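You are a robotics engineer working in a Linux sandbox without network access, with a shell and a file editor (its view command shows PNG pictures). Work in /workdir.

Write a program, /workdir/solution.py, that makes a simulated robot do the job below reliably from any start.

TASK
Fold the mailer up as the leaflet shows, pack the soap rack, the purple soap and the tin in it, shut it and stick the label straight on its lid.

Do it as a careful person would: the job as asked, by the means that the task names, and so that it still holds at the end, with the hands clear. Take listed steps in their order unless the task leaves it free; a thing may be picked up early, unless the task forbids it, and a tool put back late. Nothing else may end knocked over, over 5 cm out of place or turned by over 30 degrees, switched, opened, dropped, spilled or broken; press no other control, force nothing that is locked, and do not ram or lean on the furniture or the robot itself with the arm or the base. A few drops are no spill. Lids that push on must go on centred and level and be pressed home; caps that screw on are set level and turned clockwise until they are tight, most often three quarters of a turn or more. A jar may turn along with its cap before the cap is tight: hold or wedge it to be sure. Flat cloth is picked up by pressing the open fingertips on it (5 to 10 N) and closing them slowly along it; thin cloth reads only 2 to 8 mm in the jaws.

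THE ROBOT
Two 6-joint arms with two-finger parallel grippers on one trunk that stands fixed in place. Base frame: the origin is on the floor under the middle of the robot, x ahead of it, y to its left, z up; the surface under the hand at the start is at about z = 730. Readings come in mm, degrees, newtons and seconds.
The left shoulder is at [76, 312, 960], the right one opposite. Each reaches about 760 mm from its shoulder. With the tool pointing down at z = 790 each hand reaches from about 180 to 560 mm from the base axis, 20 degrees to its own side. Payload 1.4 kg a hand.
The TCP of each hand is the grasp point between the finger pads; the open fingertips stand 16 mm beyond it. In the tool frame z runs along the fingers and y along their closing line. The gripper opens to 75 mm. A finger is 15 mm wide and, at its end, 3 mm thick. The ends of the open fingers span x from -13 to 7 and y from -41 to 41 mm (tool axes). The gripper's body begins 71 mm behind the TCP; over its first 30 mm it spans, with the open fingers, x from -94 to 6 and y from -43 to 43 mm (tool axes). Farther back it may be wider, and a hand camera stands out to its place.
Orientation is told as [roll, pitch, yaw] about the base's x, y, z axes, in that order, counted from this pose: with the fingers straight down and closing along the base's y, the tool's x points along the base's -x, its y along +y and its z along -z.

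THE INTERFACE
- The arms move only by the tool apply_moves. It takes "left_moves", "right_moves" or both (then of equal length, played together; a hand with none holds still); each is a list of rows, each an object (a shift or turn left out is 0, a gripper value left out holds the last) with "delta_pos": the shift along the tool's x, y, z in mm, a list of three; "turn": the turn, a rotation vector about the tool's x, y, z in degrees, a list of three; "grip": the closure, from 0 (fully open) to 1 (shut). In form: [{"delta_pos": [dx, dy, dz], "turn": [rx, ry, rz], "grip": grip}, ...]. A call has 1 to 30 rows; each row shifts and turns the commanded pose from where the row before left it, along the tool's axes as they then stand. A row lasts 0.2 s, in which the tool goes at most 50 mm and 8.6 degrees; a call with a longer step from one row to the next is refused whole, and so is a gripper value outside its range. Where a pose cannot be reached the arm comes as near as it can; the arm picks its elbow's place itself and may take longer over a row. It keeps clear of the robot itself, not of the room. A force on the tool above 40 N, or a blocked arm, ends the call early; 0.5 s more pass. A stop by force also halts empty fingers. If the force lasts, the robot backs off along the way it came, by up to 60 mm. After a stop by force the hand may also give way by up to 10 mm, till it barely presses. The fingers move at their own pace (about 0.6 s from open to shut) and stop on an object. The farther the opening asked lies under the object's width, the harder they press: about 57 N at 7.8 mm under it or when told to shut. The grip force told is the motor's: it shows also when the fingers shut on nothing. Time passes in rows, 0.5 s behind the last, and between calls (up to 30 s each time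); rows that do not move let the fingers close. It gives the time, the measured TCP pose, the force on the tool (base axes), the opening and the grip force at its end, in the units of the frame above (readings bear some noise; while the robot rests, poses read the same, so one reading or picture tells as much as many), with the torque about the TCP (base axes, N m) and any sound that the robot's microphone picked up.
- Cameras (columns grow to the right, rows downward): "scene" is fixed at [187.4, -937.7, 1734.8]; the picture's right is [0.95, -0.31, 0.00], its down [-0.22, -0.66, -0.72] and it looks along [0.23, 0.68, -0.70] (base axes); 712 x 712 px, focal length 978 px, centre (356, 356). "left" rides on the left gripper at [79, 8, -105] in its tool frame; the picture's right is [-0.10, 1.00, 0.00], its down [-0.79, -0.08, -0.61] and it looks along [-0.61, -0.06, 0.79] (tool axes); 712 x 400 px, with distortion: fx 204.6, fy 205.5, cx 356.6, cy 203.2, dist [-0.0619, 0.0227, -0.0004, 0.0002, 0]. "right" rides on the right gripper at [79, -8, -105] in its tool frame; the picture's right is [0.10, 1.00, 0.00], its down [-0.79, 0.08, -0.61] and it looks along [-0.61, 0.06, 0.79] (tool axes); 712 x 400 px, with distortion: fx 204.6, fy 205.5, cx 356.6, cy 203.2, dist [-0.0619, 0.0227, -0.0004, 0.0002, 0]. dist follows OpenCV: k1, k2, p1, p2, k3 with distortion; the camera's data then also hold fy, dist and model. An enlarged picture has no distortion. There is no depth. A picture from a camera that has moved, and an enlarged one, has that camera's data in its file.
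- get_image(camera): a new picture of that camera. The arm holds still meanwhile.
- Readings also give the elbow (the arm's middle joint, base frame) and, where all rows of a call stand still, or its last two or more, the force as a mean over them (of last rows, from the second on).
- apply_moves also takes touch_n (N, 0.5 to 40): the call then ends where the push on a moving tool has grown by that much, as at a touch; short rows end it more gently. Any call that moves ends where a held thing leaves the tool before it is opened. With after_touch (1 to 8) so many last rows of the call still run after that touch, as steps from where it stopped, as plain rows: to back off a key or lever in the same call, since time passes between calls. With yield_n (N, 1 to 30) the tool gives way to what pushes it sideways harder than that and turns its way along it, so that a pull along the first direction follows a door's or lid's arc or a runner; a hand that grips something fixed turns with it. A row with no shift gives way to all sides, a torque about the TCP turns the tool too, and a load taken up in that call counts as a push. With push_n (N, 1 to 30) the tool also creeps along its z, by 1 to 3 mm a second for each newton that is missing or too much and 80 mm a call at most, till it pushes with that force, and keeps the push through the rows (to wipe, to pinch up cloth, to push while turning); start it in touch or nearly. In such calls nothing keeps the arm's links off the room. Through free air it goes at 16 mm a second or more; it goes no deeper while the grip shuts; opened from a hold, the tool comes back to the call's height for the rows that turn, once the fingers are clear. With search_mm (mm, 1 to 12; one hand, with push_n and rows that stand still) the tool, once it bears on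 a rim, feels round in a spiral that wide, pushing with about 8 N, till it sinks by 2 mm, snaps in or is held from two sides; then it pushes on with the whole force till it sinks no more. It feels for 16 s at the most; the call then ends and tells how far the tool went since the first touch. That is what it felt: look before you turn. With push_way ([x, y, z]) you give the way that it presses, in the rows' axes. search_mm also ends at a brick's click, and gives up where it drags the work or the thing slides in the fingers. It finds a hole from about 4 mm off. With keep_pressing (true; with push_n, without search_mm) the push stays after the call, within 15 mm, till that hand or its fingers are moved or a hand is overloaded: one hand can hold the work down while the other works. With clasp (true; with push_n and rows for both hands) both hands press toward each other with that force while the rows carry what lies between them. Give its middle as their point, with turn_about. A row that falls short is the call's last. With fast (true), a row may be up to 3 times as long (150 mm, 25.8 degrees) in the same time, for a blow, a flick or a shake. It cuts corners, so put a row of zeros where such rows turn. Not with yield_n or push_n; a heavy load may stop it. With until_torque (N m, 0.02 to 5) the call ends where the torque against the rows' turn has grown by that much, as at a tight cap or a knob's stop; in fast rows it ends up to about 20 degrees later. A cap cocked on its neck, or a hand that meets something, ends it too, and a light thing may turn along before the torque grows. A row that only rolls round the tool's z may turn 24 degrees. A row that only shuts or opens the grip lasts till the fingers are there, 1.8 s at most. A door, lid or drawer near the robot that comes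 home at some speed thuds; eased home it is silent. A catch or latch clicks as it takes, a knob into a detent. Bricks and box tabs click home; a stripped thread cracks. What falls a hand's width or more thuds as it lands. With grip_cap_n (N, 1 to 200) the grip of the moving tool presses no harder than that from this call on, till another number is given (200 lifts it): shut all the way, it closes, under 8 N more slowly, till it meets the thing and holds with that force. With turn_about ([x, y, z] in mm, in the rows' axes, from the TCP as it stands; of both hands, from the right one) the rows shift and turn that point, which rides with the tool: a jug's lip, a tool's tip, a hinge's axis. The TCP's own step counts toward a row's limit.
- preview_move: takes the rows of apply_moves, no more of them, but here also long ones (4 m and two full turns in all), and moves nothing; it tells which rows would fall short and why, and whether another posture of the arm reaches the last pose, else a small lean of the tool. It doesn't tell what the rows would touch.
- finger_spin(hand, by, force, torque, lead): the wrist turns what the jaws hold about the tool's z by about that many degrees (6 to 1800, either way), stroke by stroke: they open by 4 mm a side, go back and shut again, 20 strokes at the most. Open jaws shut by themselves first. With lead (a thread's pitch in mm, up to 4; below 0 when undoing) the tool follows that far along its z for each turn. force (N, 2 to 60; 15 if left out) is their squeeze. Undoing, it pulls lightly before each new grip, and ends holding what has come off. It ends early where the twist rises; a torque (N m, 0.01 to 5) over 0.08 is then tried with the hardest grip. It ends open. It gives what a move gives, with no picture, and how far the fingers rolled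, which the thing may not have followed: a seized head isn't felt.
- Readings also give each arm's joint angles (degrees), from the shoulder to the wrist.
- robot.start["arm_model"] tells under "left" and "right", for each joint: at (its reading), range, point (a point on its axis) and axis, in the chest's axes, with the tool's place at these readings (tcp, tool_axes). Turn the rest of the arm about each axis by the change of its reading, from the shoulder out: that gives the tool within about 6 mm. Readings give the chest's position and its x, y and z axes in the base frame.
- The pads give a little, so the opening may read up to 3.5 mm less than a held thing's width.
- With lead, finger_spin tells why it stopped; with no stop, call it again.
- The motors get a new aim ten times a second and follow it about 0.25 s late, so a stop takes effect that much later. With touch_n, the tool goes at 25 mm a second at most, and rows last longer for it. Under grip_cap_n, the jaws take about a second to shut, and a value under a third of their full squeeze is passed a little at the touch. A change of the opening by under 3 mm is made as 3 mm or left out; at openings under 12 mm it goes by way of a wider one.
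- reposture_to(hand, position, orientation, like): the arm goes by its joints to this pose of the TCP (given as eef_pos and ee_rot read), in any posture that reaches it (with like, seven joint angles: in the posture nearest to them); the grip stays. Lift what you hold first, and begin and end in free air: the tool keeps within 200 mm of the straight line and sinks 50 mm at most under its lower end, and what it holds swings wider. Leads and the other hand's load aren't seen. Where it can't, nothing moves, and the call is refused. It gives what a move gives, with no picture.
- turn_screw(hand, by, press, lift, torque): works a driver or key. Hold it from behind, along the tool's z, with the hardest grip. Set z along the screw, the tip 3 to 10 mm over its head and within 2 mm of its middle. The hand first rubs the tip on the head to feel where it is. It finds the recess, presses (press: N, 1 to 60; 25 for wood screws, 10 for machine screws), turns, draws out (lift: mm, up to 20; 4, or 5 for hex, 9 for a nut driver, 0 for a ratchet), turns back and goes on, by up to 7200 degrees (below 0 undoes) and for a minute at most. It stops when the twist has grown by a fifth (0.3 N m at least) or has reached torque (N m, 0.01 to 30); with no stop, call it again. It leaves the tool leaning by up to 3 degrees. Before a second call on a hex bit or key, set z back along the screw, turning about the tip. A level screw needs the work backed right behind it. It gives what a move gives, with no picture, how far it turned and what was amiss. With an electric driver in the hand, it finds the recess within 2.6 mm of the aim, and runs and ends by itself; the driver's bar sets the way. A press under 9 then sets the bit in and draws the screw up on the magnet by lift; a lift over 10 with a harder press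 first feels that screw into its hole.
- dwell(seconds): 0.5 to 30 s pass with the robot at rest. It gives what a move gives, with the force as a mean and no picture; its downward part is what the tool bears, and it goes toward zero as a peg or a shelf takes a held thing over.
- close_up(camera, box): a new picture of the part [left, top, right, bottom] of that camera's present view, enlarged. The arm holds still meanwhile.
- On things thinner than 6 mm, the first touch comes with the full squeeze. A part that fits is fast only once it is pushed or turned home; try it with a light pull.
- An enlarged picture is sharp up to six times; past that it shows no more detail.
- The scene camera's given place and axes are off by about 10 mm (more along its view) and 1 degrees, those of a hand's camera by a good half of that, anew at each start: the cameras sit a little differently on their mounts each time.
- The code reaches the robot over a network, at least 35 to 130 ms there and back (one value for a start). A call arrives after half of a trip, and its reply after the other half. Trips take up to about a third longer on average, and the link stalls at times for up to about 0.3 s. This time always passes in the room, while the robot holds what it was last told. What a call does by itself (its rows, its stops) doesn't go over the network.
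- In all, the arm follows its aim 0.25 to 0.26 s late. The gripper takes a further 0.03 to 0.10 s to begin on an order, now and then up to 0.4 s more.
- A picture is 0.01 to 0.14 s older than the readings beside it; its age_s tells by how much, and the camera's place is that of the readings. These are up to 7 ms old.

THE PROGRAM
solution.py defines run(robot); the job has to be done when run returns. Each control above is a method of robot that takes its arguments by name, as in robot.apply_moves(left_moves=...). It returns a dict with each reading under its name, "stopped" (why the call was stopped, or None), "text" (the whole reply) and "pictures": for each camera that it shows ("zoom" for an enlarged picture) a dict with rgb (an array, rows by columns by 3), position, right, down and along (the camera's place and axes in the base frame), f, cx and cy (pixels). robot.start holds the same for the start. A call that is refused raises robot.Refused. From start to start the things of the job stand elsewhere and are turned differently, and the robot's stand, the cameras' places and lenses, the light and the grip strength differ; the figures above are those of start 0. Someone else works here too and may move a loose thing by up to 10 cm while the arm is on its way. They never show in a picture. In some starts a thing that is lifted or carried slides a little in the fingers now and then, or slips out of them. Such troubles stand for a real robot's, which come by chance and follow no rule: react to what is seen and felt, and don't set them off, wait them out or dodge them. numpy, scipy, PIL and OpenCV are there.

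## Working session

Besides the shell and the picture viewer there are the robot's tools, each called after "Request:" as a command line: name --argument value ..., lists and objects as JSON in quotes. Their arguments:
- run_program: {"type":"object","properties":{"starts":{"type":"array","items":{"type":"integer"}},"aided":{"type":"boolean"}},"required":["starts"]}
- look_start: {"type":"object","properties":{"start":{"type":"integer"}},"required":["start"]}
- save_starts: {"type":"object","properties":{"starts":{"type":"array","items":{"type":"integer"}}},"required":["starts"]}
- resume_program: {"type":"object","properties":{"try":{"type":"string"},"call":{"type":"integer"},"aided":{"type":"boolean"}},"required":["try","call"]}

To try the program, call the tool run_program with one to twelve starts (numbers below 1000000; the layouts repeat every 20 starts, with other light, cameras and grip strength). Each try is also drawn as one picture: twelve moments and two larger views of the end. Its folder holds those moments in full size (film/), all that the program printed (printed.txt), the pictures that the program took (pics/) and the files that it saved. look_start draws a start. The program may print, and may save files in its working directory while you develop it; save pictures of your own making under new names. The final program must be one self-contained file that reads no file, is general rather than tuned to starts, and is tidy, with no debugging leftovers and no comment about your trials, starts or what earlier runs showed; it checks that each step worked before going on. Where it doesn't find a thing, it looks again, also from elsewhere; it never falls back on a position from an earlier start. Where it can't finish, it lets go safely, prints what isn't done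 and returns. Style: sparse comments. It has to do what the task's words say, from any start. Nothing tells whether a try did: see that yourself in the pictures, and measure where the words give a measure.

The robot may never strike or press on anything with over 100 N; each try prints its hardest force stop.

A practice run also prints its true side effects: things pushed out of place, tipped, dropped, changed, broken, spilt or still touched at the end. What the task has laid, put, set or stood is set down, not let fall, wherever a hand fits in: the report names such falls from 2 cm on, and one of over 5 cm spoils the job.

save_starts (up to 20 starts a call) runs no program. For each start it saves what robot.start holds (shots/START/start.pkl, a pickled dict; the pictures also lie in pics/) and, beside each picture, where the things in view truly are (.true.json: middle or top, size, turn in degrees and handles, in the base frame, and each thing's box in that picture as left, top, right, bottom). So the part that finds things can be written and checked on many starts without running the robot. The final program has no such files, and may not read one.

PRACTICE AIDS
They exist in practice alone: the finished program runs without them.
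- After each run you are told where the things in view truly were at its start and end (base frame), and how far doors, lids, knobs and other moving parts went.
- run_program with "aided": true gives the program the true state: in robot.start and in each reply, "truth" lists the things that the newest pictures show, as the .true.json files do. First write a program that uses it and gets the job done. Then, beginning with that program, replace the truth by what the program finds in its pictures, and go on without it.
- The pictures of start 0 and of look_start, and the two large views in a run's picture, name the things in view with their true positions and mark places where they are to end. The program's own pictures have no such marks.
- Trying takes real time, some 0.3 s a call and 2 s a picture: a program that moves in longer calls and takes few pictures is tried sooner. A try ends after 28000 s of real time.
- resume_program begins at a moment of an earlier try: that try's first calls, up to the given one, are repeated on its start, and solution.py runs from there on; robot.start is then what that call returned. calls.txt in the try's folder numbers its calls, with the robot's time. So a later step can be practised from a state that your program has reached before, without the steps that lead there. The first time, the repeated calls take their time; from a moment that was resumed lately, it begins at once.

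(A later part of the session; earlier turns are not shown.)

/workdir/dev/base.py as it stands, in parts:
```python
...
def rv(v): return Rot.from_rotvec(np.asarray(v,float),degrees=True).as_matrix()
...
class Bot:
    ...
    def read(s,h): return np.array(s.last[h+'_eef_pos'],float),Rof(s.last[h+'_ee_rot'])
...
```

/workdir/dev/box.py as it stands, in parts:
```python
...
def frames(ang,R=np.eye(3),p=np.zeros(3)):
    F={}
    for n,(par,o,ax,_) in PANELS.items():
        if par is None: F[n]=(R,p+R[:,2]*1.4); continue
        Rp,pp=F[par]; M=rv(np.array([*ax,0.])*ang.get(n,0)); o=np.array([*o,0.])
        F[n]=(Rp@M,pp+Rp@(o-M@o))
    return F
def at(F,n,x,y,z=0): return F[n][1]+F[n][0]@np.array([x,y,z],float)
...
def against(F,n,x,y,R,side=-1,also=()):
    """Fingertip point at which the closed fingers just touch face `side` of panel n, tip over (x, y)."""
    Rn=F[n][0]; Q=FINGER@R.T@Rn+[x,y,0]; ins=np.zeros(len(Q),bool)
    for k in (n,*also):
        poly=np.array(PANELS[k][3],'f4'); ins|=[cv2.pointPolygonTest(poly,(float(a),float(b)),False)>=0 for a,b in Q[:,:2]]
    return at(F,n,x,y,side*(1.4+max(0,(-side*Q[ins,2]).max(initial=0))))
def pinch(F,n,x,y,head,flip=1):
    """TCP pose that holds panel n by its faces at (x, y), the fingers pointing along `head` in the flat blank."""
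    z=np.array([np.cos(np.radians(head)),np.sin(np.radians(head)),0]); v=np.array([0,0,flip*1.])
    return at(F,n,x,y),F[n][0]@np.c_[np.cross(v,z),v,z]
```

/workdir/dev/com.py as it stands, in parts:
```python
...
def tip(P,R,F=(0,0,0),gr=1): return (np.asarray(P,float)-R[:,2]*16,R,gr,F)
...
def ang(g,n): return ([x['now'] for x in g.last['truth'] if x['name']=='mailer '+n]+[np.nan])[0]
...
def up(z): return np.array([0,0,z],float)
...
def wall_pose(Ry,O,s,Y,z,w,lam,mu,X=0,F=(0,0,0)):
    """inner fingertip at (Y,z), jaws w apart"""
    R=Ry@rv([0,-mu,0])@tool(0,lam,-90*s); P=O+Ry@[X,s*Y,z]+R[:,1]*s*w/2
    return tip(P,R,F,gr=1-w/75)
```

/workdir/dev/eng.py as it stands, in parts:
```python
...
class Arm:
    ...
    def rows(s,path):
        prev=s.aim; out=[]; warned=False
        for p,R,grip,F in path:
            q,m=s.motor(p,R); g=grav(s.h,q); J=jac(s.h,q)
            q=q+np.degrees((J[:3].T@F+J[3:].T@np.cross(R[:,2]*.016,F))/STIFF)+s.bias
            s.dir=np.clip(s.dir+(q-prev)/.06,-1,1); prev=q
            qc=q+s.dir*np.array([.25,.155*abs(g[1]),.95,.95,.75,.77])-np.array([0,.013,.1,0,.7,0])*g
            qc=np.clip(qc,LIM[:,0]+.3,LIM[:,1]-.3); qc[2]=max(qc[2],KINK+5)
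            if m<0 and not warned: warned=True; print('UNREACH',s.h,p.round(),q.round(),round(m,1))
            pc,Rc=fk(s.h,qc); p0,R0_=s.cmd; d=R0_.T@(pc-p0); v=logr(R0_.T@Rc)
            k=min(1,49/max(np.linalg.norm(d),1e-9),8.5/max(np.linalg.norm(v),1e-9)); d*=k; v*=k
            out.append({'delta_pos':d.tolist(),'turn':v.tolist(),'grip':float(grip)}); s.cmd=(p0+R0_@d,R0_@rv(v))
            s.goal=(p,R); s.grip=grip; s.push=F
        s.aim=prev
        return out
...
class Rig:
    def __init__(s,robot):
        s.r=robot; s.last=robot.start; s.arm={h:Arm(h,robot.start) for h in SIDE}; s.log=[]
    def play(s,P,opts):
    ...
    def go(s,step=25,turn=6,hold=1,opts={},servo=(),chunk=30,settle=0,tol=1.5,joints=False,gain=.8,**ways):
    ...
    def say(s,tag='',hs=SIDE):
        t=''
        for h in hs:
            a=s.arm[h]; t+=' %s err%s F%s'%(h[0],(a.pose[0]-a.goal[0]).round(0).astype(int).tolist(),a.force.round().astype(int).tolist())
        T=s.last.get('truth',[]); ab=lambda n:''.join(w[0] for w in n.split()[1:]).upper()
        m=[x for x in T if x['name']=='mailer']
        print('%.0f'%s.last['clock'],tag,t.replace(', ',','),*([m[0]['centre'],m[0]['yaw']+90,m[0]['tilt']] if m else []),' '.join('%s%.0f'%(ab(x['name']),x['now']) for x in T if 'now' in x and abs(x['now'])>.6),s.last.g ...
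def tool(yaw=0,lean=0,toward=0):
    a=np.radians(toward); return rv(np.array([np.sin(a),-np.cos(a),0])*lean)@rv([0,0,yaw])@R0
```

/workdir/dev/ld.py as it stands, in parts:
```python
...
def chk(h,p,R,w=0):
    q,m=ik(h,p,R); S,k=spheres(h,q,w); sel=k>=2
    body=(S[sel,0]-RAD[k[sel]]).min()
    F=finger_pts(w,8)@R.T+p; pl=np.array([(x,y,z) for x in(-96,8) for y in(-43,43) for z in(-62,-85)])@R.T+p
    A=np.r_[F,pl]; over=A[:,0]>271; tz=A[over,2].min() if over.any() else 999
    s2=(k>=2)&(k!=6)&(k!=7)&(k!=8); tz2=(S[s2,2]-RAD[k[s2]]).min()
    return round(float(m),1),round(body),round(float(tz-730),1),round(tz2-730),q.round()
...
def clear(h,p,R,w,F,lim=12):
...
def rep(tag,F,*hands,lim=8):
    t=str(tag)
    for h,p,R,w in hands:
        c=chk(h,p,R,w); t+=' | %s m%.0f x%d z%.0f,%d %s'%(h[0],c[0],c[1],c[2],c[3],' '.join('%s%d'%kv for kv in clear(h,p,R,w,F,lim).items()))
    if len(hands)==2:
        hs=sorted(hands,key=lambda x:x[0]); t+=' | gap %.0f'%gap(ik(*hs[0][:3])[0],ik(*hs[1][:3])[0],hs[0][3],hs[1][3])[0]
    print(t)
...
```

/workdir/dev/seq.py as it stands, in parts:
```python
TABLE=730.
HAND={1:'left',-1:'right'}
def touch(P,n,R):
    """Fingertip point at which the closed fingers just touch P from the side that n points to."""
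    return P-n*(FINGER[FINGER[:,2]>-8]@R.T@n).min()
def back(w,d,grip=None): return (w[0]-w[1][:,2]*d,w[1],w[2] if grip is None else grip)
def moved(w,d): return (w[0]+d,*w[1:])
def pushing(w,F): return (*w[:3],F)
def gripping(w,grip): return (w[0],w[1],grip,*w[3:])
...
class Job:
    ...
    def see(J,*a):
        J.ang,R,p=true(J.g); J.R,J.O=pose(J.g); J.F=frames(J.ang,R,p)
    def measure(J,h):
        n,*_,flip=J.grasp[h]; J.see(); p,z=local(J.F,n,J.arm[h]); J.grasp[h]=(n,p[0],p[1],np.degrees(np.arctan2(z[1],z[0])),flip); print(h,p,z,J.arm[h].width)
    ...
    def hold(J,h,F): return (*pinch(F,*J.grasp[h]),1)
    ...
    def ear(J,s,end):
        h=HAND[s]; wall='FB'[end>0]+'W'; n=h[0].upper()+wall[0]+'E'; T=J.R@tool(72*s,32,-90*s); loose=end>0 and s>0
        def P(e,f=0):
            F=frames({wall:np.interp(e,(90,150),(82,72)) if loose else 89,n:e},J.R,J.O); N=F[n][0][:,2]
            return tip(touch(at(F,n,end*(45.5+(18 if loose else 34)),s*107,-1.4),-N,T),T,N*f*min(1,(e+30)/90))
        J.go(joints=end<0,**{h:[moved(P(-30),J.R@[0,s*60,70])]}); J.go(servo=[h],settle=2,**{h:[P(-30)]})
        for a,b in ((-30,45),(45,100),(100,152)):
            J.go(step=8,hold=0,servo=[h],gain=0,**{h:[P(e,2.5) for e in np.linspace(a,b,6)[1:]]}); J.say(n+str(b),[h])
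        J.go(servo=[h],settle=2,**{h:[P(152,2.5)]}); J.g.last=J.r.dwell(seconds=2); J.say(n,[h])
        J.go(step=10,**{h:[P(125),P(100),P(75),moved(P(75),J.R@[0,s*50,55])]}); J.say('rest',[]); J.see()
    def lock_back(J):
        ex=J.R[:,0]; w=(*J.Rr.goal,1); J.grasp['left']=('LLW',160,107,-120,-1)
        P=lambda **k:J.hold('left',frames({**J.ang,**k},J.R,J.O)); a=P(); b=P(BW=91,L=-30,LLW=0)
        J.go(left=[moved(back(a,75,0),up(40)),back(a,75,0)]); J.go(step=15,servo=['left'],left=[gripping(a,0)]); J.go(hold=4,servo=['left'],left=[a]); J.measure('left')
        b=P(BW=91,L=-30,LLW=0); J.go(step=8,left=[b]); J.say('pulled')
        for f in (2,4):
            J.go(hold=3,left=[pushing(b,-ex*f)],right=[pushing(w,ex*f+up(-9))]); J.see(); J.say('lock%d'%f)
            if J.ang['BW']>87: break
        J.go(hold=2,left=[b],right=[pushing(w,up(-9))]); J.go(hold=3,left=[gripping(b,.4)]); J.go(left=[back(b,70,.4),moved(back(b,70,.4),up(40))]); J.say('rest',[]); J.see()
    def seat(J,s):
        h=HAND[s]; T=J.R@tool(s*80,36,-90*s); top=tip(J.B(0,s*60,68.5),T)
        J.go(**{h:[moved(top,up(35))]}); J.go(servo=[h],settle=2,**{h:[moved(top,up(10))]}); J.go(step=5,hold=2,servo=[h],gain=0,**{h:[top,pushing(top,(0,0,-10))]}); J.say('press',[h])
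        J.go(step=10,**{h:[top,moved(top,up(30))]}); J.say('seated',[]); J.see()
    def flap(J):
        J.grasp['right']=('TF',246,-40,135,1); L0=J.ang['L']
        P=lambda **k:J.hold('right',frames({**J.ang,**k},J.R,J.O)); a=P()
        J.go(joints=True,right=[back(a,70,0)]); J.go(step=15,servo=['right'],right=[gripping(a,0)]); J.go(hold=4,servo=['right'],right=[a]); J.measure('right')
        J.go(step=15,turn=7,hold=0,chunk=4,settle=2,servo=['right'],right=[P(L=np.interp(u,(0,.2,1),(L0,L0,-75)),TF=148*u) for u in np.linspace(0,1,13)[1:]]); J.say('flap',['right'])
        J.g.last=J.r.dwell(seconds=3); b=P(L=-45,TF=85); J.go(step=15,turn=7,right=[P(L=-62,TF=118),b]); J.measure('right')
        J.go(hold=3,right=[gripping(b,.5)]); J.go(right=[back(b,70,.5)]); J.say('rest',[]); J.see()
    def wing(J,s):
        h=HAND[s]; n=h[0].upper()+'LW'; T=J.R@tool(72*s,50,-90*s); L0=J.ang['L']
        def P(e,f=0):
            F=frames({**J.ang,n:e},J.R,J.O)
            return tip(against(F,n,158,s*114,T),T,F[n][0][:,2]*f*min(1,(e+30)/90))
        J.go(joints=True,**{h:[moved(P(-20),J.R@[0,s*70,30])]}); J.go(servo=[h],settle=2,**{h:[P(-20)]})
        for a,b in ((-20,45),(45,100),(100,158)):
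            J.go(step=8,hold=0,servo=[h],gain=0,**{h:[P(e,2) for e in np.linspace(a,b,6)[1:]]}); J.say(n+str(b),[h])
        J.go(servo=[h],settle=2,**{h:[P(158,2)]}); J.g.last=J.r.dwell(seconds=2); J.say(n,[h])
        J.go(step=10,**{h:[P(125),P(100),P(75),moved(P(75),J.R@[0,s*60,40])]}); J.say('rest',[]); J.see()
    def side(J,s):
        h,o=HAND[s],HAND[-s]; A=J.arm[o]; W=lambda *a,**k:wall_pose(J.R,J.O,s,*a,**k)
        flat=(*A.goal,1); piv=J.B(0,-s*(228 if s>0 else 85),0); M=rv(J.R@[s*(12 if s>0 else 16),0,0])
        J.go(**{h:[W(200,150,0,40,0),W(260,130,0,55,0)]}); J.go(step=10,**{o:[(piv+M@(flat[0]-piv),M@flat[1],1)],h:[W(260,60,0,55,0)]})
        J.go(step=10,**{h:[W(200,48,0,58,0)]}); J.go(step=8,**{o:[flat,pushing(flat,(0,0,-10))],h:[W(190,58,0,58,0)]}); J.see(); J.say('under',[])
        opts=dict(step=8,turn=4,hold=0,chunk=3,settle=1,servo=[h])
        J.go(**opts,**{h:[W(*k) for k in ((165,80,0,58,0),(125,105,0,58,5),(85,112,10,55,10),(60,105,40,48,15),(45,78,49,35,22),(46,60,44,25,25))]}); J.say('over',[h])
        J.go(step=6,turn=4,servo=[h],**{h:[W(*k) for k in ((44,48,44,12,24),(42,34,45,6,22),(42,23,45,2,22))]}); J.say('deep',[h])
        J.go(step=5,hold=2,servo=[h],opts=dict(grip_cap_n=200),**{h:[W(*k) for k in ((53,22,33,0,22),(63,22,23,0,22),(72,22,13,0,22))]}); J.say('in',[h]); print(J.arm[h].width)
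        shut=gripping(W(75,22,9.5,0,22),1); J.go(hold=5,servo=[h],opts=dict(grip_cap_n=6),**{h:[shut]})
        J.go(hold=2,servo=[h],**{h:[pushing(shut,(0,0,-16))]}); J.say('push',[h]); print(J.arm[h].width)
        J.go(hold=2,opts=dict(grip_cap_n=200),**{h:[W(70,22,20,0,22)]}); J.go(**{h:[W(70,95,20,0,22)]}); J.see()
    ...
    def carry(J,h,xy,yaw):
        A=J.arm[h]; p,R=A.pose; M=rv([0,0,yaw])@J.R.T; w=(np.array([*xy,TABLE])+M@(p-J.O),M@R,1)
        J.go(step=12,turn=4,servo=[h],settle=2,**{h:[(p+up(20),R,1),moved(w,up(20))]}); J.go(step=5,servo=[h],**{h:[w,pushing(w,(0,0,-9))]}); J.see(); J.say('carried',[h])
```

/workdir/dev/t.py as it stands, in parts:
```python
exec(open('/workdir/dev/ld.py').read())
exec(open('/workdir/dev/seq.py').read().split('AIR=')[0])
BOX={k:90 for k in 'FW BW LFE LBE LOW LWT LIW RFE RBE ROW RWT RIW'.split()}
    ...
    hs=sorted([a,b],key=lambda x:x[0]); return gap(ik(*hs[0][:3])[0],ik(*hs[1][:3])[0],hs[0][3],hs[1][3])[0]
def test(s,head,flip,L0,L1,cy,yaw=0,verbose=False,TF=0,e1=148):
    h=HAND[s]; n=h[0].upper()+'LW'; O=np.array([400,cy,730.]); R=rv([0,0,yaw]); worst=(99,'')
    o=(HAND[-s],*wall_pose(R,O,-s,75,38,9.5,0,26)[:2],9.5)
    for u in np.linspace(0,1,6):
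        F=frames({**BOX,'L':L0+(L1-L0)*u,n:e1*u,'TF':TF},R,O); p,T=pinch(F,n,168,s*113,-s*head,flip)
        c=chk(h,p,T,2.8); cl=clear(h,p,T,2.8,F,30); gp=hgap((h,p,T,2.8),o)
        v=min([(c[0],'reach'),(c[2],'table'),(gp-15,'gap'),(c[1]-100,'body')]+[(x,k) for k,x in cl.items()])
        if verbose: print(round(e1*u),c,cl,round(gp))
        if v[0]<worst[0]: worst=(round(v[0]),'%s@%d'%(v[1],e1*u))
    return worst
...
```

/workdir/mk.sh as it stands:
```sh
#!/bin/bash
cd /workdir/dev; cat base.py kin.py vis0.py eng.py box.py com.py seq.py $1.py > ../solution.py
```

```bash
cd /workdir
cat > dev/t2.py <<'E'
exec(open('/workdir/dev/t.py').read().split('def test')[0])
def wing(s,byaw,cy,L,TF,o,cx=400):
    h=HAND[s]; n=h[0].upper()+'LW'; O=np.array([cx,cy,730.]); R=rv([0,0,byaw])
    for e in (-25,0,60,100,158):
        T=R@tool(s*np.interp(e,(0,90),(60,50)),np.interp(e,(0,90),(55,50)),s*np.interp(e,(0,90),(-100,-60)))
        F=frames({**BOX,'L':L,'TF':TF,n:e},R,O); P=against(F,n,160,s*114,T); p=tip(P,T)[0]
        rep(e,F,(h,p,T,0),(HAND[-s],*pinch(F,*o),2.8),lim=20)
wing(1,0,-70,-27,0,('FW',-100,-45,32,1))
for G in (('FW',-102,42,-45,1),('FW',-102,46,-38,1)):
    O=np.array([400,-70,730.]); R=np.eye(3); A={**BOX,'L':-27,'LLW':90,'ROW':0,'RWT':0,'RIW':0,'RFE':0,'RBE':0}; F=frames(A,R,O)
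    rep('take',F,('left',*pinch(F,*G),24),('right',*pinch(F,'FW',-100,-45,32,1),2.8),lim=20)
    O=np.array([400,40,730.]); R=rv([0,0,-15]); F=frames(A,R,O); o=('left',*pinch(F,*G),2.8)
    for k in ((260,60,0,55,0),(200,48,0,58,0),(85,112,10,55,10),(60,105,40,48,15),(45,78,49,35,22),(44,48,44,12,24),(42,23,45,2,22)):
        rep(k,{n:F[n] for n in ('L','TF','RLW','LLW','FW','BW')},('right',*wall_pose(R,O,-1,*k)[:2],k[2]),o,lim=20)
    for u in (0,.5,1):
        F=frames({**BOX,'L':-27-48*u,'TF':148*u,'LLW':90},R,O); rep('flap',F,('right',*pinch(F,'TF',246,-40,135,1),2.8),o,lim=15)
wing(-1,-15,40,-42,82,G)
E
time python3 dev/t2.py
```

```text
-25 | l m33 x463 z51,95 LLW1 | r m15 x310 z41,87 RFE-11 ROW-14 RWT-2 RIW-10 | gap 198
0 | l m33 x439 z63,107 LLW0 | r m15 x310 z41,87 RFE-11 ROW-14 RWT-2 RIW-10 | gap 196
60 | l m35 x328 z102,147 LLW0 | r m15 x310 z41,87 RFE-11 ROW-14 RWT-2 RIW-10 | gap 161
100 | l m33 x295 z124,163 LLW0 | r m15 x310 z41,87 RFE-11 ROW-14 RWT-2 RIW-10 | gap 121
158 | l m30 x315 z114,153 L10 LLW0 | r m15 x310 z41,87 RFE-11 ROW-14 RWT-2 RIW-10 | gap 80
take | l m55 x281 z42,68 LFE11 LOW12 LWT7 LIW7 LLW17 | r m15 x310 z41,87  | gap 50
(260, 60, 0, 55, 0) | r m33 x203 z58,97  | l m36 x322 z42,68 LLW17 | gap 284
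(200, 48, 0, 58, 0) | r m32 x218 z46,79  | l m36 x322 z42,68 LLW17 | gap 233
(85, 112, 10, 55, 10) | r m40 x238 z101,149  | l m36 x322 z42,68 LLW17 | gap 104
(60, 105, 40, 48, 15) | r m42 x239 z73,137 RLW8 | l m36 x322 z42,68 LLW17 | gap 84
(45, 78, 49, 35, 22) | r m46 x234 z48,118 RLW2 | l m36 x322 z42,68 LLW17 | gap 74
(44, 48, 44, 12, 24) | r m62 x231 z37,115 RLW11 | l m36 x322 z42,68 LLW17 | gap 53
(42, 23, 45, 2, 22) | r m62 x238 z19,102 L7 RLW5 FW16 BW20 | l m36 x322 z42,68 LLW17 | gap 31
flap | r m21 x456 z171,191  | l m36 x322 z42,68 LFE11 LOW12 LWT7 LIW7 | gap 116
flap | r m67 x318 z149,177  | l m36 x322 z42,68 LFE11 LOW12 LWT7 LIW7 | gap 90
flap | r m10 x219 z76,106 BW12 L10 RBE10 ROW7 RWT6 RIW9 RLW11 | l m36 x322 z42,68 LFE11 LOW12 LWT7 LIW7 | gap 28
take | l m60 x286 z41,85 LFE12 LOW13 LWT8 LIW8 LLW16 | r m15 x310 z41,87  | gap 45
(260, 60, 0, 55, 0) | r m33 x203 z58,97  | l m38 x320 z41,85 LLW16 | gap 276
(200, 48, 0, 58, 0) | r m32 x218 z46,79  | l m38 x320 z41,85 LLW16 | gap 225
(85, 112, 10, 55, 10) | r m40 x238 z101,149  | l m38 x320 z41,85 LLW16 | gap 96
(60, 105, 40, 48, 15) | r m42 x239 z73,137 RLW8 | l m38 x320 z41,85 LLW16 | gap 76
(45, 78, 49, 35, 22) | r m46 x234 z48,118 RLW2 | l m38 x320 z41,85 LLW16 | gap 66
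(44, 48, 44, 12, 24) | r m62 x231 z37,115 RLW11 | l m38 x320 z41,85 LLW16 | gap 45
(42, 23, 45, 2, 22) | r m62 x238 z19,102 L7 RLW5 FW16 BW20 | l m38 x320 z41,85 LLW16 | gap 27
flap | r m21 x456 z171,191  | l m38 x320 z41,85 LFE12 LOW13 LWT8 LIW8 | gap 112
flap | r m67 x318 z149,177  | l m38 x320 z41,85 LFE12 LOW13 LWT8 LIW8 | gap 82
flap | r m10 x219 z76,106 BW12 L10 RBE10 ROW7 RWT6 RIW9 RLW11 | l m38 x320 z41,85 LFE12 LOW13 LWT8 LIW8 | gap 21
-25 | r m29 x424 z31,75 RLW1 | l m38 x320 z41,85 LFE12 LOW13 LWT8 LIW8 | gap 180
0 | r m31 x398 z52,96 RLW0 | l m38 x320 z41,85 LFE12 LOW13 LWT8 LIW8 | gap 169
60 | r m23 x286 z102,147 RLW0 | l m38 x320 z41,85 LFE12 LOW13 LWT8 LIW8 | gap 127
100 | r m22 x259 z127,166 RLW0 | l m38 x320 z41,85 LFE12 LOW13 LWT8 LIW8 | gap 97
158 | r m20 x286 z110,149 L14 TF15 RLW0 | l m38 x320 z41,85 LFE12 LOW13 LWT8 LIW8 | gap 82
real	0m2.041s
user	0m1.484s
sys	0m0.193s
```

```bash
cd /workdir && python3 - <<'E'
s=open('dev/seq.py').read()
a=s.index("    def wing(J,s):"); b=s.index("    def side(J")
s=s[:a]+'''    def wing(J,s):
        h=HAND[s]; n=h[0].upper()+'LW'
        def P(e,f=0):
            F=frames({**J.ang,n:e},J.R,J.O); T=J.R@tool(s*np.interp(e,(0,90),(60,50)),np.interp(e,(0,90),(55,50)),s*np.interp(e,(0,90),(-100,-60)))
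            return tip(against(F,n,160,s*114,T),T,F[n][0][:,2]*f*min(1,(e+30)/90))
        J.go(joints=True,**{h:[moved(P(-25),J.R@[0,s*70,30])]}); J.go(servo=[h],settle=2,**{h:[P(-25)]})
        for a,b in ((-25,45),(45,100),(100,152)):
            J.go(step=8,hold=0,servo=[h],gain=0,**{h:[P(e,1.5) for e in np.linspace(a,b,6)[1:]]}); J.say(n+str(b),[h])
        J.go(servo=[h],settle=2,**{h:[P(152,1.5)]}); J.g.last=J.r.dwell(seconds=2); J.say(n,[h])
        J.go(step=10,**{h:[P(125),P(100),P(75),moved(P(75),J.R@[0,s*60,40])]}); J.say('rest',[]); J.see()
    def take_front(J):
        J.grasp['left']=('FW',-102,42,-45,1); w=J.hold('left',J.F); A=J.Rr
        J.go(joints=True,left=[moved(gripping(w,.7),J.R@[0,40,70])]); J.go(step=12,servo=['left'],settle=2,left=[moved(gripping(w,.7),J.R@[0,10,35]),gripping(w,.7)]); J.go(hold=4,servo=['left'],left=[w]); J.measure('left')
        w=(*A.goal,.65); J.go(hold=3,right=[w]); J.go(right=[back(w,60),moved(back(w,60,1),[0,-60,50])]); J.see()
    def need(J,**k):
        J.see(); bad={n:J.ang[n] for n,v in k.items() if J.ang[n]<v}
        if bad: raise SystemExit('BAD %s'%bad)
'''+s[b:]
s=s.replace("(L0,L0,-75)),TF=148*u","(L0,L0,-70)),TF=146*u")
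open('dev/seq.py','w').write(s)
E
cat > dev/e35.py <<'E'
def run(robot):
    J=Job(robot); J.Rr.grip=1; J.go(right=[(*J.Rr.goal,1,(0,0,-9))]); J.see(); J.measure('right')
    try:
        J.seat(1); J.lock_back(); J.need(BW=85); J.wing(1); J.take_front(); J.carry('left',(400,40),-15)
        J.ear(-1,-1); J.ear(-1,1); J.need(RFE=70,RBE=70); J.side(-1); J.need(RIW=85); J.seat(-1); J.flap(); J.wing(-1)
    except SystemExit as e: print(e)
E
./mk.sh e35
```

```text
(no output)
```

Request:
resume_program --try "039_start1" --call 120 --aided true

```text
start 1: the program ran to its end; ended at 215 s after 17 calls; force stops 1, the hardest at 46 N; side effects: sp box front is still touched; picture: runs/040_start1/film.png
truly, at the start (base frame, mm): mailer middle [452.0, -55.0, 731.0], turned -89.0 degrees; soap rack middle [564.0, 272.0, 750.0], turned -83.0 degrees; mailer inside top [456.0, -55.0, 733.0], turned -89.0 degrees; purple soap middle [397.0, 243.0, 750.0], turned -76.0 degrees; tin middle [480.0, 258.0, 750.0], turned -90.0 degrees; label middle [453.0, -390.0, 806.0], turned -90.0 degrees; mailer right front ear middle [375.0, -157.0, 731.0], turned to -0.0 degrees (shut 90.0, open 0.0); mailer front wall middle [372.0, -57.0, 731.0], turned to -0.0 degrees (shut 90.0, open 0.0); mailer right outer wall middle [454.0, -173.0, 731.0], turned to -0.0 degrees (shut 90.0, open 0.0); mailer right wall top middle [455.0, -211.0, 731.0], turned to -0.0 degrees (shut 90.0, open 0.0); mailer left front ear middle [371.0, 43.0, 731.0], turned to -0.0 degrees (shut 90.0, open 0.0); mailer right inner wall middle [456.0, -248.0, 731.0], turned to -0.0 degrees (shut 90.0, open 0.0); mailer right back ear middle [532.0, -154.0, 731.0], turned to 0.0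 degrees (shut 90.0, open 0.0); mailer back wall middle [532.0, -54.0, 731.0], turned to -0.0 degrees (shut 90.0, open 0.0); mailer left outer wall middle [449.0, 63.0, 731.0], turned to -0.0 degrees (shut 90.0, open 0.0); mailer left wall top middle [449.0, 100.0, 731.0], turned to 0.0 degrees (shut 90.0, open 0.0)
truly, at the end (base frame, mm): mailer middle [427.0, -77.0, 738.0], turned -91.0 degrees; soap rack middle [564.0, 272.0, 750.0], turned -83.0 degrees; mailer inside top [431.0, -77.0, 740.0], turned -91.0 degrees; purple soap middle [397.0, 243.0, 750.0], turned -76.0 degrees; tin middle [480.0, 258.0, 750.0], turned -90.0 degrees; label middle [453.0, -390.0, 806.0], turned -90.0 degrees; mailer front wall middle [377.0, -76.0, 765.0], turned to 90.3 degrees (shut 90.0, open 0.0); mailer right front ear middle [376.0, -176.0, 764.0], turned to -1.1 degrees (shut 90.0, open 0.0); mailer right outer wall middle [425.0, -195.0, 739.0], turned to 2.0 degrees (shut 90.0, open 0.0); mailer left lid wing middle [570.0, 18.0, 794.0], turned to -4.6 degrees (shut 90.0, open 0.0); mailer right wall top middle [424.0, -233.0, 741.0], turned to 0.8 degrees (shut 90.0, open 0.0); mailer left inner wall middle [423.0, 0.0, 773.0], turned to 84.7 degrees (shut 90.0, open 0.0); mailer left wall top middle [418.0, 4.0, 806.0], turned to 94.7 degrees (shut 90.0, open 0.0); mailer back wall middle [499.0, -78.0, 766.0], turned to 29.6 degrees (shut 90.0, open 0.0); mailer right back ear middle [497.0, -178.0, 765.0], turned to -1.2 degrees (shut 90.0, open 0.0); mailer left outer wall middle [423.0, 7.0, 773.0], turned to 89.6 degrees (shut 90.0, open 0.0)
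truly, parts that move: mailer right front ear turns from 90 (shut) to 0 (open) degrees: -0 at the start, -1.1 to -0 on the way, -1.1 at the end; mailer front wall turns from 90 (shut) to 0 (open) degrees: -0 at the start, -0 to 93.1 on the way, 90.3 at the end; mailer right outer wall turns from 90 (shut) to 0 (open) degrees: -0 at the start, -0 to 3 on the way, 2 at the end; mailer right wall top turns from 90 (shut) to 0 (open) degrees: -0 at the start, -0 to 3.8 on the way, 0.8 at the end; mailer left front ear turns from 90 (shut) to 0 (open) degrees: -0 at the start, -1.1 to 171 on the way, 89.4 at the end; mailer right inner wall turns from 90 (shut) to 0 (open) degrees: -0 at the start, -0 to 1 on the way, 0.9 at the end; mailer right back ear turns from 90 (shut) to 0 (open) degrees: 0 at the start, -1.3 to 0 on the way, -1.2 at the end; mailer back wall turns from 90 (shut) to 0 (open) degrees: -0 at the start, -0 to 89.7 on the way, 29.6 at the end
right [-98.8 -46.5   0. ] [0.85 0.53 0.  ] 2.3
197 press  l err[-1,0,-1] F[-1,-2,13] [395.0, -72.0, 731.0] 0.0 0 LOW90 FW89 RFE-1 LFE89 LBE89 BW68 LLW-24 RBE-1 L-25 
199 seated  [395.0, -72.0, 732.0] 0.0 0 FW89 RFE-1 LOW90 LBE89 LFE89 LLW-24 BW68 RBE-1 L-25 
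UNREACH left [499.  59. 856.] [ 10.  89.  13.  88.  11. -16.] -1.5
UNREACH left [545.  80. 822.] [  10.   96.   13.  149.   28. -128.] -156.5
UNREACH left [509.  32. 817.] [  16.  101.   10.  158.   33. -133.] -131.6
left [140.8  77.6   0.8] [-0.23 -0.97 -0.01] 2.3
UNREACH left [501.  29. 817.] [  16.   96.   13.  141.   19. -120.] -111.9
208 pulled  l err[123,-10,-19] F[-13,4,0] r err[36,-5,1] F[4,0,5] [447.0, -79.0, 747.0] -2.0 13 LLW5 FW91 RFE-1 LBE89 L-35 BW30 LFE89 RWT1 
209 lock2  l err[105,-6,-29] F[12,-3,-10] r err[28,-6,-1] F[2,-2,0] [431.0, -77.0, 740.0] 0.0 10 LLW4 FW91 RFE-1 LBE89 L-42 BW33 LFE89 RWT1 
210 lock4  l err[103,-6,-21] F[12,-2,-10] r err[33,-7,1] F[-1,0,2] [435.0, -77.0, 743.0] 0.0 11 LLW2 FW91 RFE-1 LBE89 L-50 BW38 LOW90 LFE89 
215 rest  [427.0, -77.0, 738.0] -1.0 9 FW90 RFE-1 ROW2 LLW-5 LFE89 RWT1 BW30 RBE-1 LOW90 RIW1 
BAD {'BW': 29.6}
```

```bash
cd /workdir && cat > dev/t2.py <<'E'
exec(open('/workdir/dev/t.py').read().split('def test')[0])
def test(head,flip,yaw,cx,cy,verbose=False):
    O=np.array([cx,cy,730.]); R=rv([0,0,yaw]); worst=(99,'')
    for b,L in ((55,-28),(70,-28),(91,-28),(91,-55)):
        F=frames({**BOX,'BW':b,'L':L,'ROW':0,'RWT':0,'RIW':0,'RFE':0,'RBE':0},R,O); w=pinch(F,'LLW',162,110,head,flip)
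        c2=chk('right',*pinch(F,'FW',-100,-45,32,1),2.8)
        for d in (0,55):
            p,T=back((*w,0),d)[:2]; c=chk('left',p,T,50*(d>0)); cl=clear('left',p,T,2.8,F,30)
            v=min([(c[0],'reach'),(c2[0],'reachR'),(c[2]-25,'table'),(c[3]-25,'table2')]+[(x,k) for k,x in cl.items()])
            if verbose: print(b,L,d,c,cl)
            if v[0]<worst[0]: worst=(round(v[0]),'%s@%d,%d'%(v[1],b,L))
    return worst
res=[(test(head,flip,yaw,cx,-75),head,flip,yaw,cx) for head in (-80,-95,-110,-125) for flip in (1,-1) for yaw in (0,15,30) for cx in (370,)]
res.sort(key=lambda x:-x[0][0]); [print('  ',x) for x in res[:8]]
r=res[0]; test(*r[1:],-75,verbose=True)
E
time python3 dev/t2.py
```

```text
   ((13, 'reach@55,-28'), -110, -1, 30, 370)
   ((13, 'reach@55,-28'), -125, -1, 30, 370)
   ((7, 'reach@55,-28'), -110, -1, 15, 370)
   ((-2, 'table2@55,-28'), -95, -1, 0, 370)
   ((-2, 'table2@55,-28'), -95, -1, 15, 370)
   ((-19, 'reach@91,-55'), -95, -1, 30, 370)
   ((-23, 'reach@55,-28'), -125, -1, 15, 370)
   ((-27, 'reach@91,-28'), -125, 1, 15, 370)
55 -28 0 (19.6, 310, 47.4, 39, array([  8.,  51., 124., -60.,  22.,  41.])) {}
55 -28 55 (12.6, 299, 48.4, 48, array([ -0.,  46., 127., -44.,  15.,  27.])) {}
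70 -28 0 (27.3, 297, 75.2, 50, array([ 12.,  40., 133., -55.,  29.,  25.])) {}
70 -28 55 (20.1, 283, 80.8, 63, array([  3.,  33., 137., -42.,  22.,  14.])) {}
91 -28 0 (29.6, 239, 100.7, 58, array([ 20.,  26., 145., -56.,  44.,   9.])) {}
91 -28 55 (23.2, 223, 106.1, 75, array([ 12.,  17., 152., -47.,  36.,   3.])) {}
91 -55 0 (25.3, 275, 71.6, 53, array([ 13.,  41., 136., -63.,  29.,  34.])) {}
91 -55 55 (19.3, 263, 75.5, 64, array([  4.,  35., 140., -51.,  21.,  24.])) {}
real	0m3.311s
user	0m3.275s
sys	0m0.095s
```

```bash
cd /workdir && python3 - <<'E'
s=open('dev/seq.py').read()
a=s.index("    def lock_back"); b=s.index("    def seat(J")
s=s[:a]+'''    def lock_back(J):
        ex=J.R[:,0]; w=(*J.Rr.goal,1); T=J.R@tool(60,55,-100); b0=J.ang['BW']-6
        P=lambda b,y,d:tip(at(frames({'BW':b,'L':-27},J.R,J.O),'L',138,y,-d),T)
        J.go(joints=True,left=[moved(P(b0,165,30),up(40))]); J.go(left=[P(b0,165,30)]); J.go(step=12,left=[P(b0,62,22)]); J.say('under')
        J.go(step=8,servo=['left'],left=[P(b,62,10) for b in np.linspace(b0,90,4)]); J.say('pushed')
        for f in (2,4,6):
            J.go(hold=3,left=[pushing(P(90,62,10),-ex*f)],right=[pushing(w,ex*f+up(-9))]); J.see(); J.say('lock%d'%f)
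            if J.ang['BW']>87: break
        J.go(step=12,left=[P(90,62,10),P(90,62,30),P(90,120,35)],right=[pushing(w,up(-9))]); J.say('rest',[]); J.see()
'''+s[b:]
s=s.replace("J.go(joints=True,**{h:[moved(P(-25),J.R@[0,s*70,30])]}); J.go(servo","s<0 and J.go(joints=True,**{h:[moved(P(-25),J.R@[0,s*70,30])]}); J.go(servo")
s=s.replace("    def need(J,**k):","""    def need(J,**k):
        if J.g.bad: raise SystemExit('BAD reach')""")
open('dev/seq.py','w').write(s)
s=open('dev/eng.py').read()
s=s.replace("s.log=[]","s.log=[]; s.bad=False")
s=s.replace("if m<0 and not warned: warned=True; print('UNREACH',s.h,p.round(),q.round(),round(m,1))","""if m<0 and not warned: warned=True; print('UNREACH',s.h,p.round(),q.round(),round(m,1))
            if m<-12: raise SystemExit('out of reach %s %s'%(p.round(),q.round()))""")
open('dev/eng.py','w').write(s)
E
cat > dev/t2.py <<'E'
exec(open('/workdir/dev/t.py').read().split('def test')[0])
O=np.array([397,-72,730.]); R=np.eye(3); T=tool(60,55,-100)
for b,y,d in ((52,165,30),(52,62,22),(62,62,22),(75,62,10),(90,62,10),(90,120,35)):
    F=frames({**BOX,'BW':b,'L':-27},R,O); rep((b,y,d),F,('left',*tip(at(F,'L',138,y,-d),T)[:2],0),lim=15)
for s,O,R in ((1,O,R),(-1,np.array([400,40,730.]),rv([0,0,-15]))):
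    T=R@tool(s*80,36,-90*s); F=frames({**BOX,'L':-27},R,O); rep('seat',F,(HAND[s],*tip(O+R@[0,s*60,68.5],T)[:2],0),lim=15)
T=R@tool(-72,32,90)
for end,n in ((-1,'RFE'),(1,'RBE')):
  for e in (-30,60,152):
    F=frames({**BOX,'L':-27,'ROW':0,'RWT':0,'RIW':0,'RBE':0,n:e},R,O); N=F[n][0][:,2]
    rep((n,e),F,('right',*tip(touch(at(F,n,end*(45.5+34),-107,-1.4),-N,T),T)[:2],0),('left',*pinch(F,'FW',-102,42,-45,1),2.8),lim=10)
E
python3 dev/t2.py; ./mk.sh e35
```

```text
(52, 165, 30) | l m18 x479 z-3,41 
(52, 62, 22) | l m25 x476 z5,48 L5 LLW-24
(62, 62, 22) | l m34 x467 z17,60 L6 LLW-23
(75, 62, 10) | l m34 x444 z38,81 L-3 LLW-25
(90, 62, 10) | l m34 x422 z46,89 L-2 LLW-23
(90, 120, 35) | l m33 x444 z34,78 
seat | l m7 x345 z66,107 LFE15 LBE13 LOW0 LWT-3 LIW-2 LLW13
seat | r m-9 x287 z66,107 RFE15 RBE13 ROW0 RWT-3 RIW-2 RLW13
('RFE', -30) | r m-4 x220 z33,82 RFE-9 | l m36 x322 z42,68 LWT7 LIW7 | gap 110
('RFE', 60) | r m2 x265 z33,82 RFE0 | l m36 x322 z42,68 LWT7 LIW7 | gap 105
('RFE', 152) | r m-3 x272 z33,82 FW4 RFE0 | l m36 x322 z42,68 LWT7 LIW7 | gap 68
('RBE', -30) | r m12 x359 z33,82 RBE-7 RLW3 | l m36 x322 z42,68 LWT7 LIW7 | gap 119
('RBE', 60) | r m8 x318 z33,82 RBE0 RLW1 | l m36 x322 z42,68 LWT7 LIW7 | gap 108
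('RBE', 152) | r m3 x328 z33,82 BW1 L5 RBE0 RLW-15 | l m36 x322 z42,68 LWT7 LIW7 | gap 70
```

```bash
cd /workdir && python3 - <<'E'
s=open('dev/seq.py').read()
s=s.replace("P=lambda b,y,d:tip(at(frames({'BW':b,'L':-27},J.R,J.O),'L',138,y,-d),T)","P=lambda b,y,d:tip(np.maximum(at(frames({'BW':b,'L':-27},J.R,J.O),'L',138,y,-d),[0,-999,TABLE+40]),T)")
s=s.replace("(18 if loose else 34)","(18 if end>0 else 34)").replace("tool(s*80,36,-90*s)","tool(s*70,36,-90*s)")
open('dev/seq.py','w').write(s)
E
cat > dev/e35.py <<'E'
def run(robot):
    J=Job(robot); J.Rr.grip=1; J.go(right=[(*J.Rr.goal,1,(0,0,-9))]); J.see(); J.measure('right')
    try:
        J.seat(1); J.lock_back(); J.need(BW=85); J.wing(1); J.take_front(); J.carry('left',(400,40),0)
        J.ear(-1,-1); J.ear(-1,1); J.need(RFE=70,RBE=70); J.side(-1); J.need(RIW=85); J.seat(-1); J.carry('left',(400,40),-15); J.flap(); J.wing(-1)
    except SystemExit as e: print(e)
E
cat > dev/t2.py <<'E'
exec(open('/workdir/dev/t.py').read().split('def test')[0])
O=np.array([400,40,730.]); R=np.eye(3); s=-1
T=R@tool(s*70,36,-90*s); F=frames({**BOX,'L':-27},R,O); rep('seat',F,(HAND[s],*tip(O+R@[0,s*60,68.5],T)[:2],0),lim=15)
T=R@tool(-72,32,90); o=('left',*pinch(F,'FW',-102,42,-45,1),2.8)
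for end,n in ((-1,'RFE'),(1,'RBE')):
  for e in (-30,152):
    F=frames({**BOX,'L':-27,'ROW':0,'RWT':0,'RIW':0,'RBE':0,n:e},R,O); N=F[n][0][:,2]
    rep((n,e),F,('right',*tip(touch(at(F,n,end*(45.5+(18 if end>0 else 34)),-107,-1.4),-N,T),T)[:2],0),o,lim=6)
for k in ((260,130,0,55,0),(260,60,0,55,0),(200,48,0,58,0),(85,112,10,55,10),(45,78,49,35,22),(42,23,45,2,22)):
    rep(k,{n:F[n] for n in ('L','TF','RLW')},('right',*wall_pose(R,O,-1,*k)[:2],k[2]),o,lim=10)
E
python3 dev/t2.py; ./mk.sh e35
```

```text
seat | r m22 x348 z66,108 RBE13 ROW0 RWT-3 RIW-3 RLW6
('RFE', -30) | r m21 x281 z33,82 RFE-9 | l m46 x290 z42,68  | gap 110
('RFE', 152) | r m18 x325 z33,82 FW4 RFE0 | l m46 x290 z42,68  | gap 68
('RBE', -30) | r m29 x416 z17,66 RBE-12 | l m46 x290 z42,68  | gap 116
('RBE', 152) | r m21 x380 z17,66 BW-1 L3 RBE-2 RLW-21 | l m46 x290 z42,68  | gap 65
(260, 130, 0, 55, 0) | r m28 x298 z128,167  | l m46 x290 z42,68  | gap 271
(260, 60, 0, 55, 0) | r m34 x298 z58,97  | l m46 x290 z42,68  | gap 284
(200, 48, 0, 58, 0) | r m30 x298 z46,79  | l m46 x290 z42,68  | gap 233
(85, 112, 10, 55, 10) | r m38 x287 z101,149  | l m46 x290 z42,68  | gap 104
(45, 78, 49, 35, 22) | r m56 x269 z48,118 RLW2 | l m46 x290 z42,68  | gap 74
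(42, 23, 45, 2, 22) | r m68 x253 z19,102 L7 RLW5 | l m46 x290 z42,68  | gap 49
```

```bash
cd /workdir && python3 - <<'E'
s=open('dev/seq.py').read()
s=s.replace("T=J.R@tool(72*s,32,-90*s); loose=end>0 and s>0","loose=end>0 and s>0")
s=s.replace("""N=F[n][0][:,2]
            return tip(touch""","""N=F[n][0][:,2]; T=J.R@tool(72*s,32,s*(np.interp(e,(0,150),(-5,22 if end>0 else 10))*end-90))
            return tip(touch""")
open('dev/seq.py','w').write(s)
E
cat > dev/t2.py <<'E'
exec(open('/workdir/dev/t.py').read().split('def test')[0])
for s,O,G in ((-1,np.array([400,40,730.]),('FW',-102,42,-45,1)),(1,np.array([397,-72,730.]),('FW',-100,-45,32,1))):
 R=np.eye(3)
 for end in (-1,1):
  n=HAND[s][0].upper()+'FB'[end>0]+'E'
  for e in (-30,60,110,152):
    T=R@tool(72*s,32,s*(np.interp(e,(0,150),(-5,22 if end>0 else 10))*end-90))
    F=frames({'FW':90,'BW':90 if s<0 else 75,'L':-27,n:e},R,O); N=F[n][0][:,2]
    rep((n,e),F,(HAND[s],*tip(touch(at(F,n,end*(45.5+(18 if end>0 else 34)),s*107,-1.4),-N,T),T)[:2],0),(HAND[-s],*pinch(F,*G),2.8),lim=6)
E
python3 dev/t2.py; ./mk.sh e35
```

```text
('RFE', -30) | r m20 x274 z33,82 RFE-8 | l m46 x290 z42,68  | gap 112
('RFE', 60) | r m25 x326 z34,81 RFE0 | l m46 x290 z42,68  | gap 105
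('RFE', 110) | r m23 x342 z34,81 RFE0 | l m46 x290 z42,68  | gap 86
('RFE', 152) | r m20 x339 z34,81 RFE0 | l m46 x290 z42,68  | gap 69
('RBE', -30) | r m30 x424 z18,65 RBE-12 | l m46 x290 z42,68  | gap 120
('RBE', 60) | r m26 x368 z17,66 RBE0 RLW1 | l m46 x290 z42,68  | gap 102
('RBE', 110) | r m21 x346 z17,68 RBE0 RLW4 | l m46 x290 z42,68  | gap 74
('RBE', 152) | r m17 x342 z18,70 BW6 RBE0 RLW-12 | l m46 x290 z42,68  | gap 50
('LFE', -30) | l m14 x271 z33,82 LFE-8 | r m15 x307 z41,87  | gap 120
('LFE', 60) | l m19 x323 z34,81 LFE0 | r m15 x307 z41,87  | gap 111
('LFE', 110) | l m17 x339 z34,81 LFE0 | r m15 x307 z41,87  | gap 90
('LFE', 152) | l m15 x336 z34,81 LFE0 | r m15 x307 z41,87  | gap 71
('LBE', -30) | l m26 x425 z12,59 LBE-11 | r m15 x307 z41,87  | gap 143
('LBE', 60) | l m22 x371 z22,71 LBE0 | r m15 x307 z41,87  | gap 119
('LBE', 110) | l m16 x346 z24,75 LBE0 | r m15 x307 z41,87  | gap 88
('LBE', 152) | l m13 x343 z21,73 LBE0 | r m15 x307 z41,87  | gap 68
```

Request:
resume_program --try "039_start1" --call 120 --aided true

```text
start 1: the program ran to its end; ended at 286 s after 55 calls; force stops 0; side effects: sp box front is still touched; picture: runs/041_start1/film.png
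truly, at the start (base frame, mm): mailer middle [452.0, -55.0, 731.0], turned -89.0 degrees; soap rack middle [564.0, 272.0, 750.0], turned -83.0 degrees; mailer inside top [456.0, -55.0, 733.0], turned -89.0 degrees; purple soap middle [397.0, 243.0, 750.0], turned -76.0 degrees; tin middle [480.0, 258.0, 750.0], turned -90.0 degrees; label middle [453.0, -390.0, 806.0], turned -90.0 degrees; mailer right front ear middle [375.0, -157.0, 731.0], turned to -0.0 degrees (shut 90.0, open 0.0); mailer front wall middle [372.0, -57.0, 731.0], turned to -0.0 degrees (shut 90.0, open 0.0); mailer right outer wall middle [454.0, -173.0, 731.0], turned to -0.0 degrees (shut 90.0, open 0.0); mailer right wall top middle [455.0, -211.0, 731.0], turned to -0.0 degrees (shut 90.0, open 0.0); mailer left front ear middle [371.0, 43.0, 731.0], turned to -0.0 degrees (shut 90.0, open 0.0); mailer right inner wall middle [456.0, -248.0, 731.0], turned to -0.0 degrees (shut 90.0, open 0.0); mailer right back ear middle [532.0, -154.0, 731.0], turned to 0.0 degrees (shut 90.0, open 0.0); mailer back wall middle [532.0, -54.0, 731.0], turned to -0.0 degrees (shut 90.0, open 0.0); mailer left outer wall middle [449.0, 63.0, 731.0], turned to -0.0 degrees (shut 90.0, open 0.0); mailer left wall top middle [449.0, 100.0, 731.0], turned to 0.0 degrees (shut 90.0, open 0.0)
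truly, at the end (base frame, mm): mailer middle [399.0, 54.0, 732.0], turned -87.0 degrees; soap rack middle [564.0, 272.0, 750.0], turned -83.0 degrees; mailer inside top [403.0, 54.0, 733.0], turned -87.0 degrees; purple soap middle [397.0, 243.0, 750.0], turned -76.0 degrees; tin middle [480.0, 258.0, 750.0], turned -90.0 degrees; label middle [453.0, -390.0, 806.0], turned -90.0 degrees; mailer left front ear middle [369.0, 132.0, 764.0], turned to 89.4 degrees (shut 90.0, open 0.0); mailer front wall middle [354.0, 51.0, 766.0], turned to 90.6 degrees (shut 90.0, open 0.0); mailer left inner wall middle [395.0, 130.0, 767.0], turned to 91.0 degrees (shut 90.0, open 0.0); mailer left wall top middle [394.0, 134.0, 801.0], turned to 88.4 degrees (shut 90.0, open 0.0); mailer left outer wall middle [394.0, 137.0, 766.0], turned to 89.6 degrees (shut 90.0, open 0.0); mailer right lid wing middle [466.0, -39.0, 841.0], turned to 11.8 degrees (shut 90.0, open 0.0); mailer right back ear middle [442.0, -42.0, 765.0], turned to 25.4 degrees (shut 90.0, open 0.0); mailer right wall top middle [409.0, -102.0, 732.0], turned to 1.1 degrees (shut 90.0, open 0.0); mailer right inner wall middle [411.0, -139.0, 734.0], turned to 1.2 degrees (shut 90.0, open 0.0); mailer right outer wall middle [406.0, -64.0, 732.0], turned to 0.6 degrees (shut 90.0, open 0.0)
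truly, parts that move: mailer right front ear turns from 90 (shut) to 0 (open) degrees: -0 at the start, -1.1 to 45.2 on the way, 22.9 at the end; mailer front wall turns from 90 (shut) to 0 (open) degrees: -0 at the start, -0 to 91.1 on the way, 90.6 at the end; mailer right outer wall turns from 90 (shut) to 0 (open) degrees: -0 at the start, -0 to 0.8 on the way, 0.6 at the end; mailer right wall top turns from 90 (shut) to 0 (open) degrees: -0 at the start, -0 to 1.1 on the way, 1.1 at the end; mailer left front ear turns from 90 (shut) to 0 (open) degrees: -0 at the start, -0 to 89.4 on the way, 89.4 at the end; mailer right inner wall turns from 90 (shut) to 0 (open) degrees: -0 at the start, -0 to 1.2 on the way, 1.2 at the end; mailer right back ear turns from 90 (shut) to 0 (open) degrees: 0 at the start, -1.2 to 49.3 on the way, 25.4 at the end; mailer back wall turns from 90 (shut) to 0 (open) degrees: -0 at the start, -0 to 91.1 on the way, 89.4 at the end
 -72.0, 734.0] 0.0 3 LLW-16 FW91 RFE-1 LBE89 L-20 BW74 RBE-1 LWT94 LIW85 
207 pushed  l err[5,2,-3] F[10,0,-4] r err[-2,-2,-3] F[0,0,13] [394.0, -71.0, 734.0] 0.0 3 LLW22 FW91 RFE-1 LBE89 L-18 LWT94 LIW86 LOW90 BW77 
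208 lock2  l err[0,3,-4] F[1,1,2] r err[0,-3,-2] F[-5,0,4] [394.0, -71.0, 734.0] 1.0 3 LLW20 FW91 RFE-1 LBE90 LWT90 L-15 LIW89 LOW90 BW78 
210 lock4  l err[-11,-1,-2] F[8,0,-4] r err[9,-3,-1] F[-5,-1,2] [403.0, -72.0, 735.0] 1.0 4 LLW12 FW91 RFE-1 LWT88 LBE89 LIW91 LOW90 L-13 BW91 LFE89 
212 rest  [402.0, -72.0, 734.0] 0.0 3 FW90 RFE-1 LLW3 LBE89 BW91 RBE-1 LWT88 LOW90 LIW91 
216 LLW45  l err[-4,2,-5] F[7,2,-3] [401.0, -72.0, 735.0] 1.0 4 LLW32 FW91 RFE-1 LWT88 LBE89 LOW90 ROW1 BW91 LIW91 RBE-1 
219 LLW100  l err[-1,2,-7] F[-4,4,1] [401.0, -71.0, 734.0] 1.0 3 LLW97 FW90 LWT88 RFE-1 LIW91 LOW90 LBE89 L-20 LFE89 ROW1 
221 LLW152  l err[5,3,-1] F[-6,5,2] [402.0, -72.0, 732.0] 0.0 0 LLW138 FW87 RFE-1 L-29 LWT88 LBE89 LIW91 ROW1 LOW90 
226 LLW  l err[-2,1,-4] F[4,-2,-3] [402.0, -72.0, 732.0] 0.0 0 LLW135 FW87 RFE-1 L-29 LWT88 LBE89 LIW91 LOW90 ROW1 BW89 
230 rest  [402.0, -72.0, 732.0] 0.0 0 FW88 RFE-1 ROW1 LLW78 BW89 RBE-1 LFE89 LWT88 LIW91 L-27 
left [-101.4   42.1   -2.1] [ 0.71 -0.71 -0.  ] 2.6
251 carried  l err[-4,3,-2] F[2,-1,11] [394.0, 40.0, 732.0] 0.0 0 LFE89 FW90 LIW91 LWT88 LOW90 LBE89 BW89 LLW78 L-27 RFE-1 
257 RFE45  r err[-4,1,0] F[-7,-3,3] [396.0, 41.0, 732.0] 1.0 0 RFE20 LFE89 FW90 LIW91 LWT88 LOW90 LBE89 RBE-1 BW89 
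258 RFE100  r err[-15,-6,-4] F[-7,-8,3] [398.0, 43.0, 732.0] 3.0 0 RFE31 LFE89 FW90 LIW91 LWT88 LOW90 LBE89 RBE-1 BW89 
260 RFE152  r err[-21,-11,-7] F[0,-5,4] [399.0, 44.0, 732.0] 3.0 0 RFE44 LFE89 FW90 LIW91 LWT88 LOW90 LBE89 RBE-1 BW89 
265 RFE  r err[-5,-3,-4] F[-5,-7,-3] [408.0, 52.0, 732.0] 6.0 0 RFE45 LFE89 FW90 LIW91 LWT88 LOW90 LBE89 RBE-1 BW89 
269 rest  [408.0, 51.0, 732.0] 5.0 1 LFE89 FW90 LIW91 LWT88 LOW90 LBE89 RFE23 BW89 LLW78 
274 RBE45  r err[3,0,2] F[8,-1,-3] [404.0, 49.0, 733.0] 3.0 2 RBE16 LFE89 FW91 LIW91 LWT88 LOW90 LBE89 RFE23 
275 RBE100  r err[18,-10,2] F[8,-4,-4] [404.0, 49.0, 733.0] 3.0 2 RBE31 LFE89 FW91 LIW91 LWT88 LOW90 RLW4 RFE23 LBE89 
277 RBE152  r err[21,-22,0] F[-6,-11,3] [408.0, 54.0, 732.0] 7.0 1 RBE42 LFE89 FW90 LIW91 LWT88 LOW90 RFE23 RLW17 LBE89 
282 RBE  r err[17,-9,0] F[1,-14,2] [405.0, 59.0, 731.0] 7.0 0 RBE49 LFE89 FW90 LIW91 LWT88 LOW90 RLW27 LBE89 RFE23 
286 rest  [399.0, 54.0, 732.0] 3.0 0 LFE89 FW91 LIW91 LWT88 LOW90 RLW12 RBE25 LBE89 BW89 
BAD {'RFE': 22.9, 'RBE': 25.4}
```

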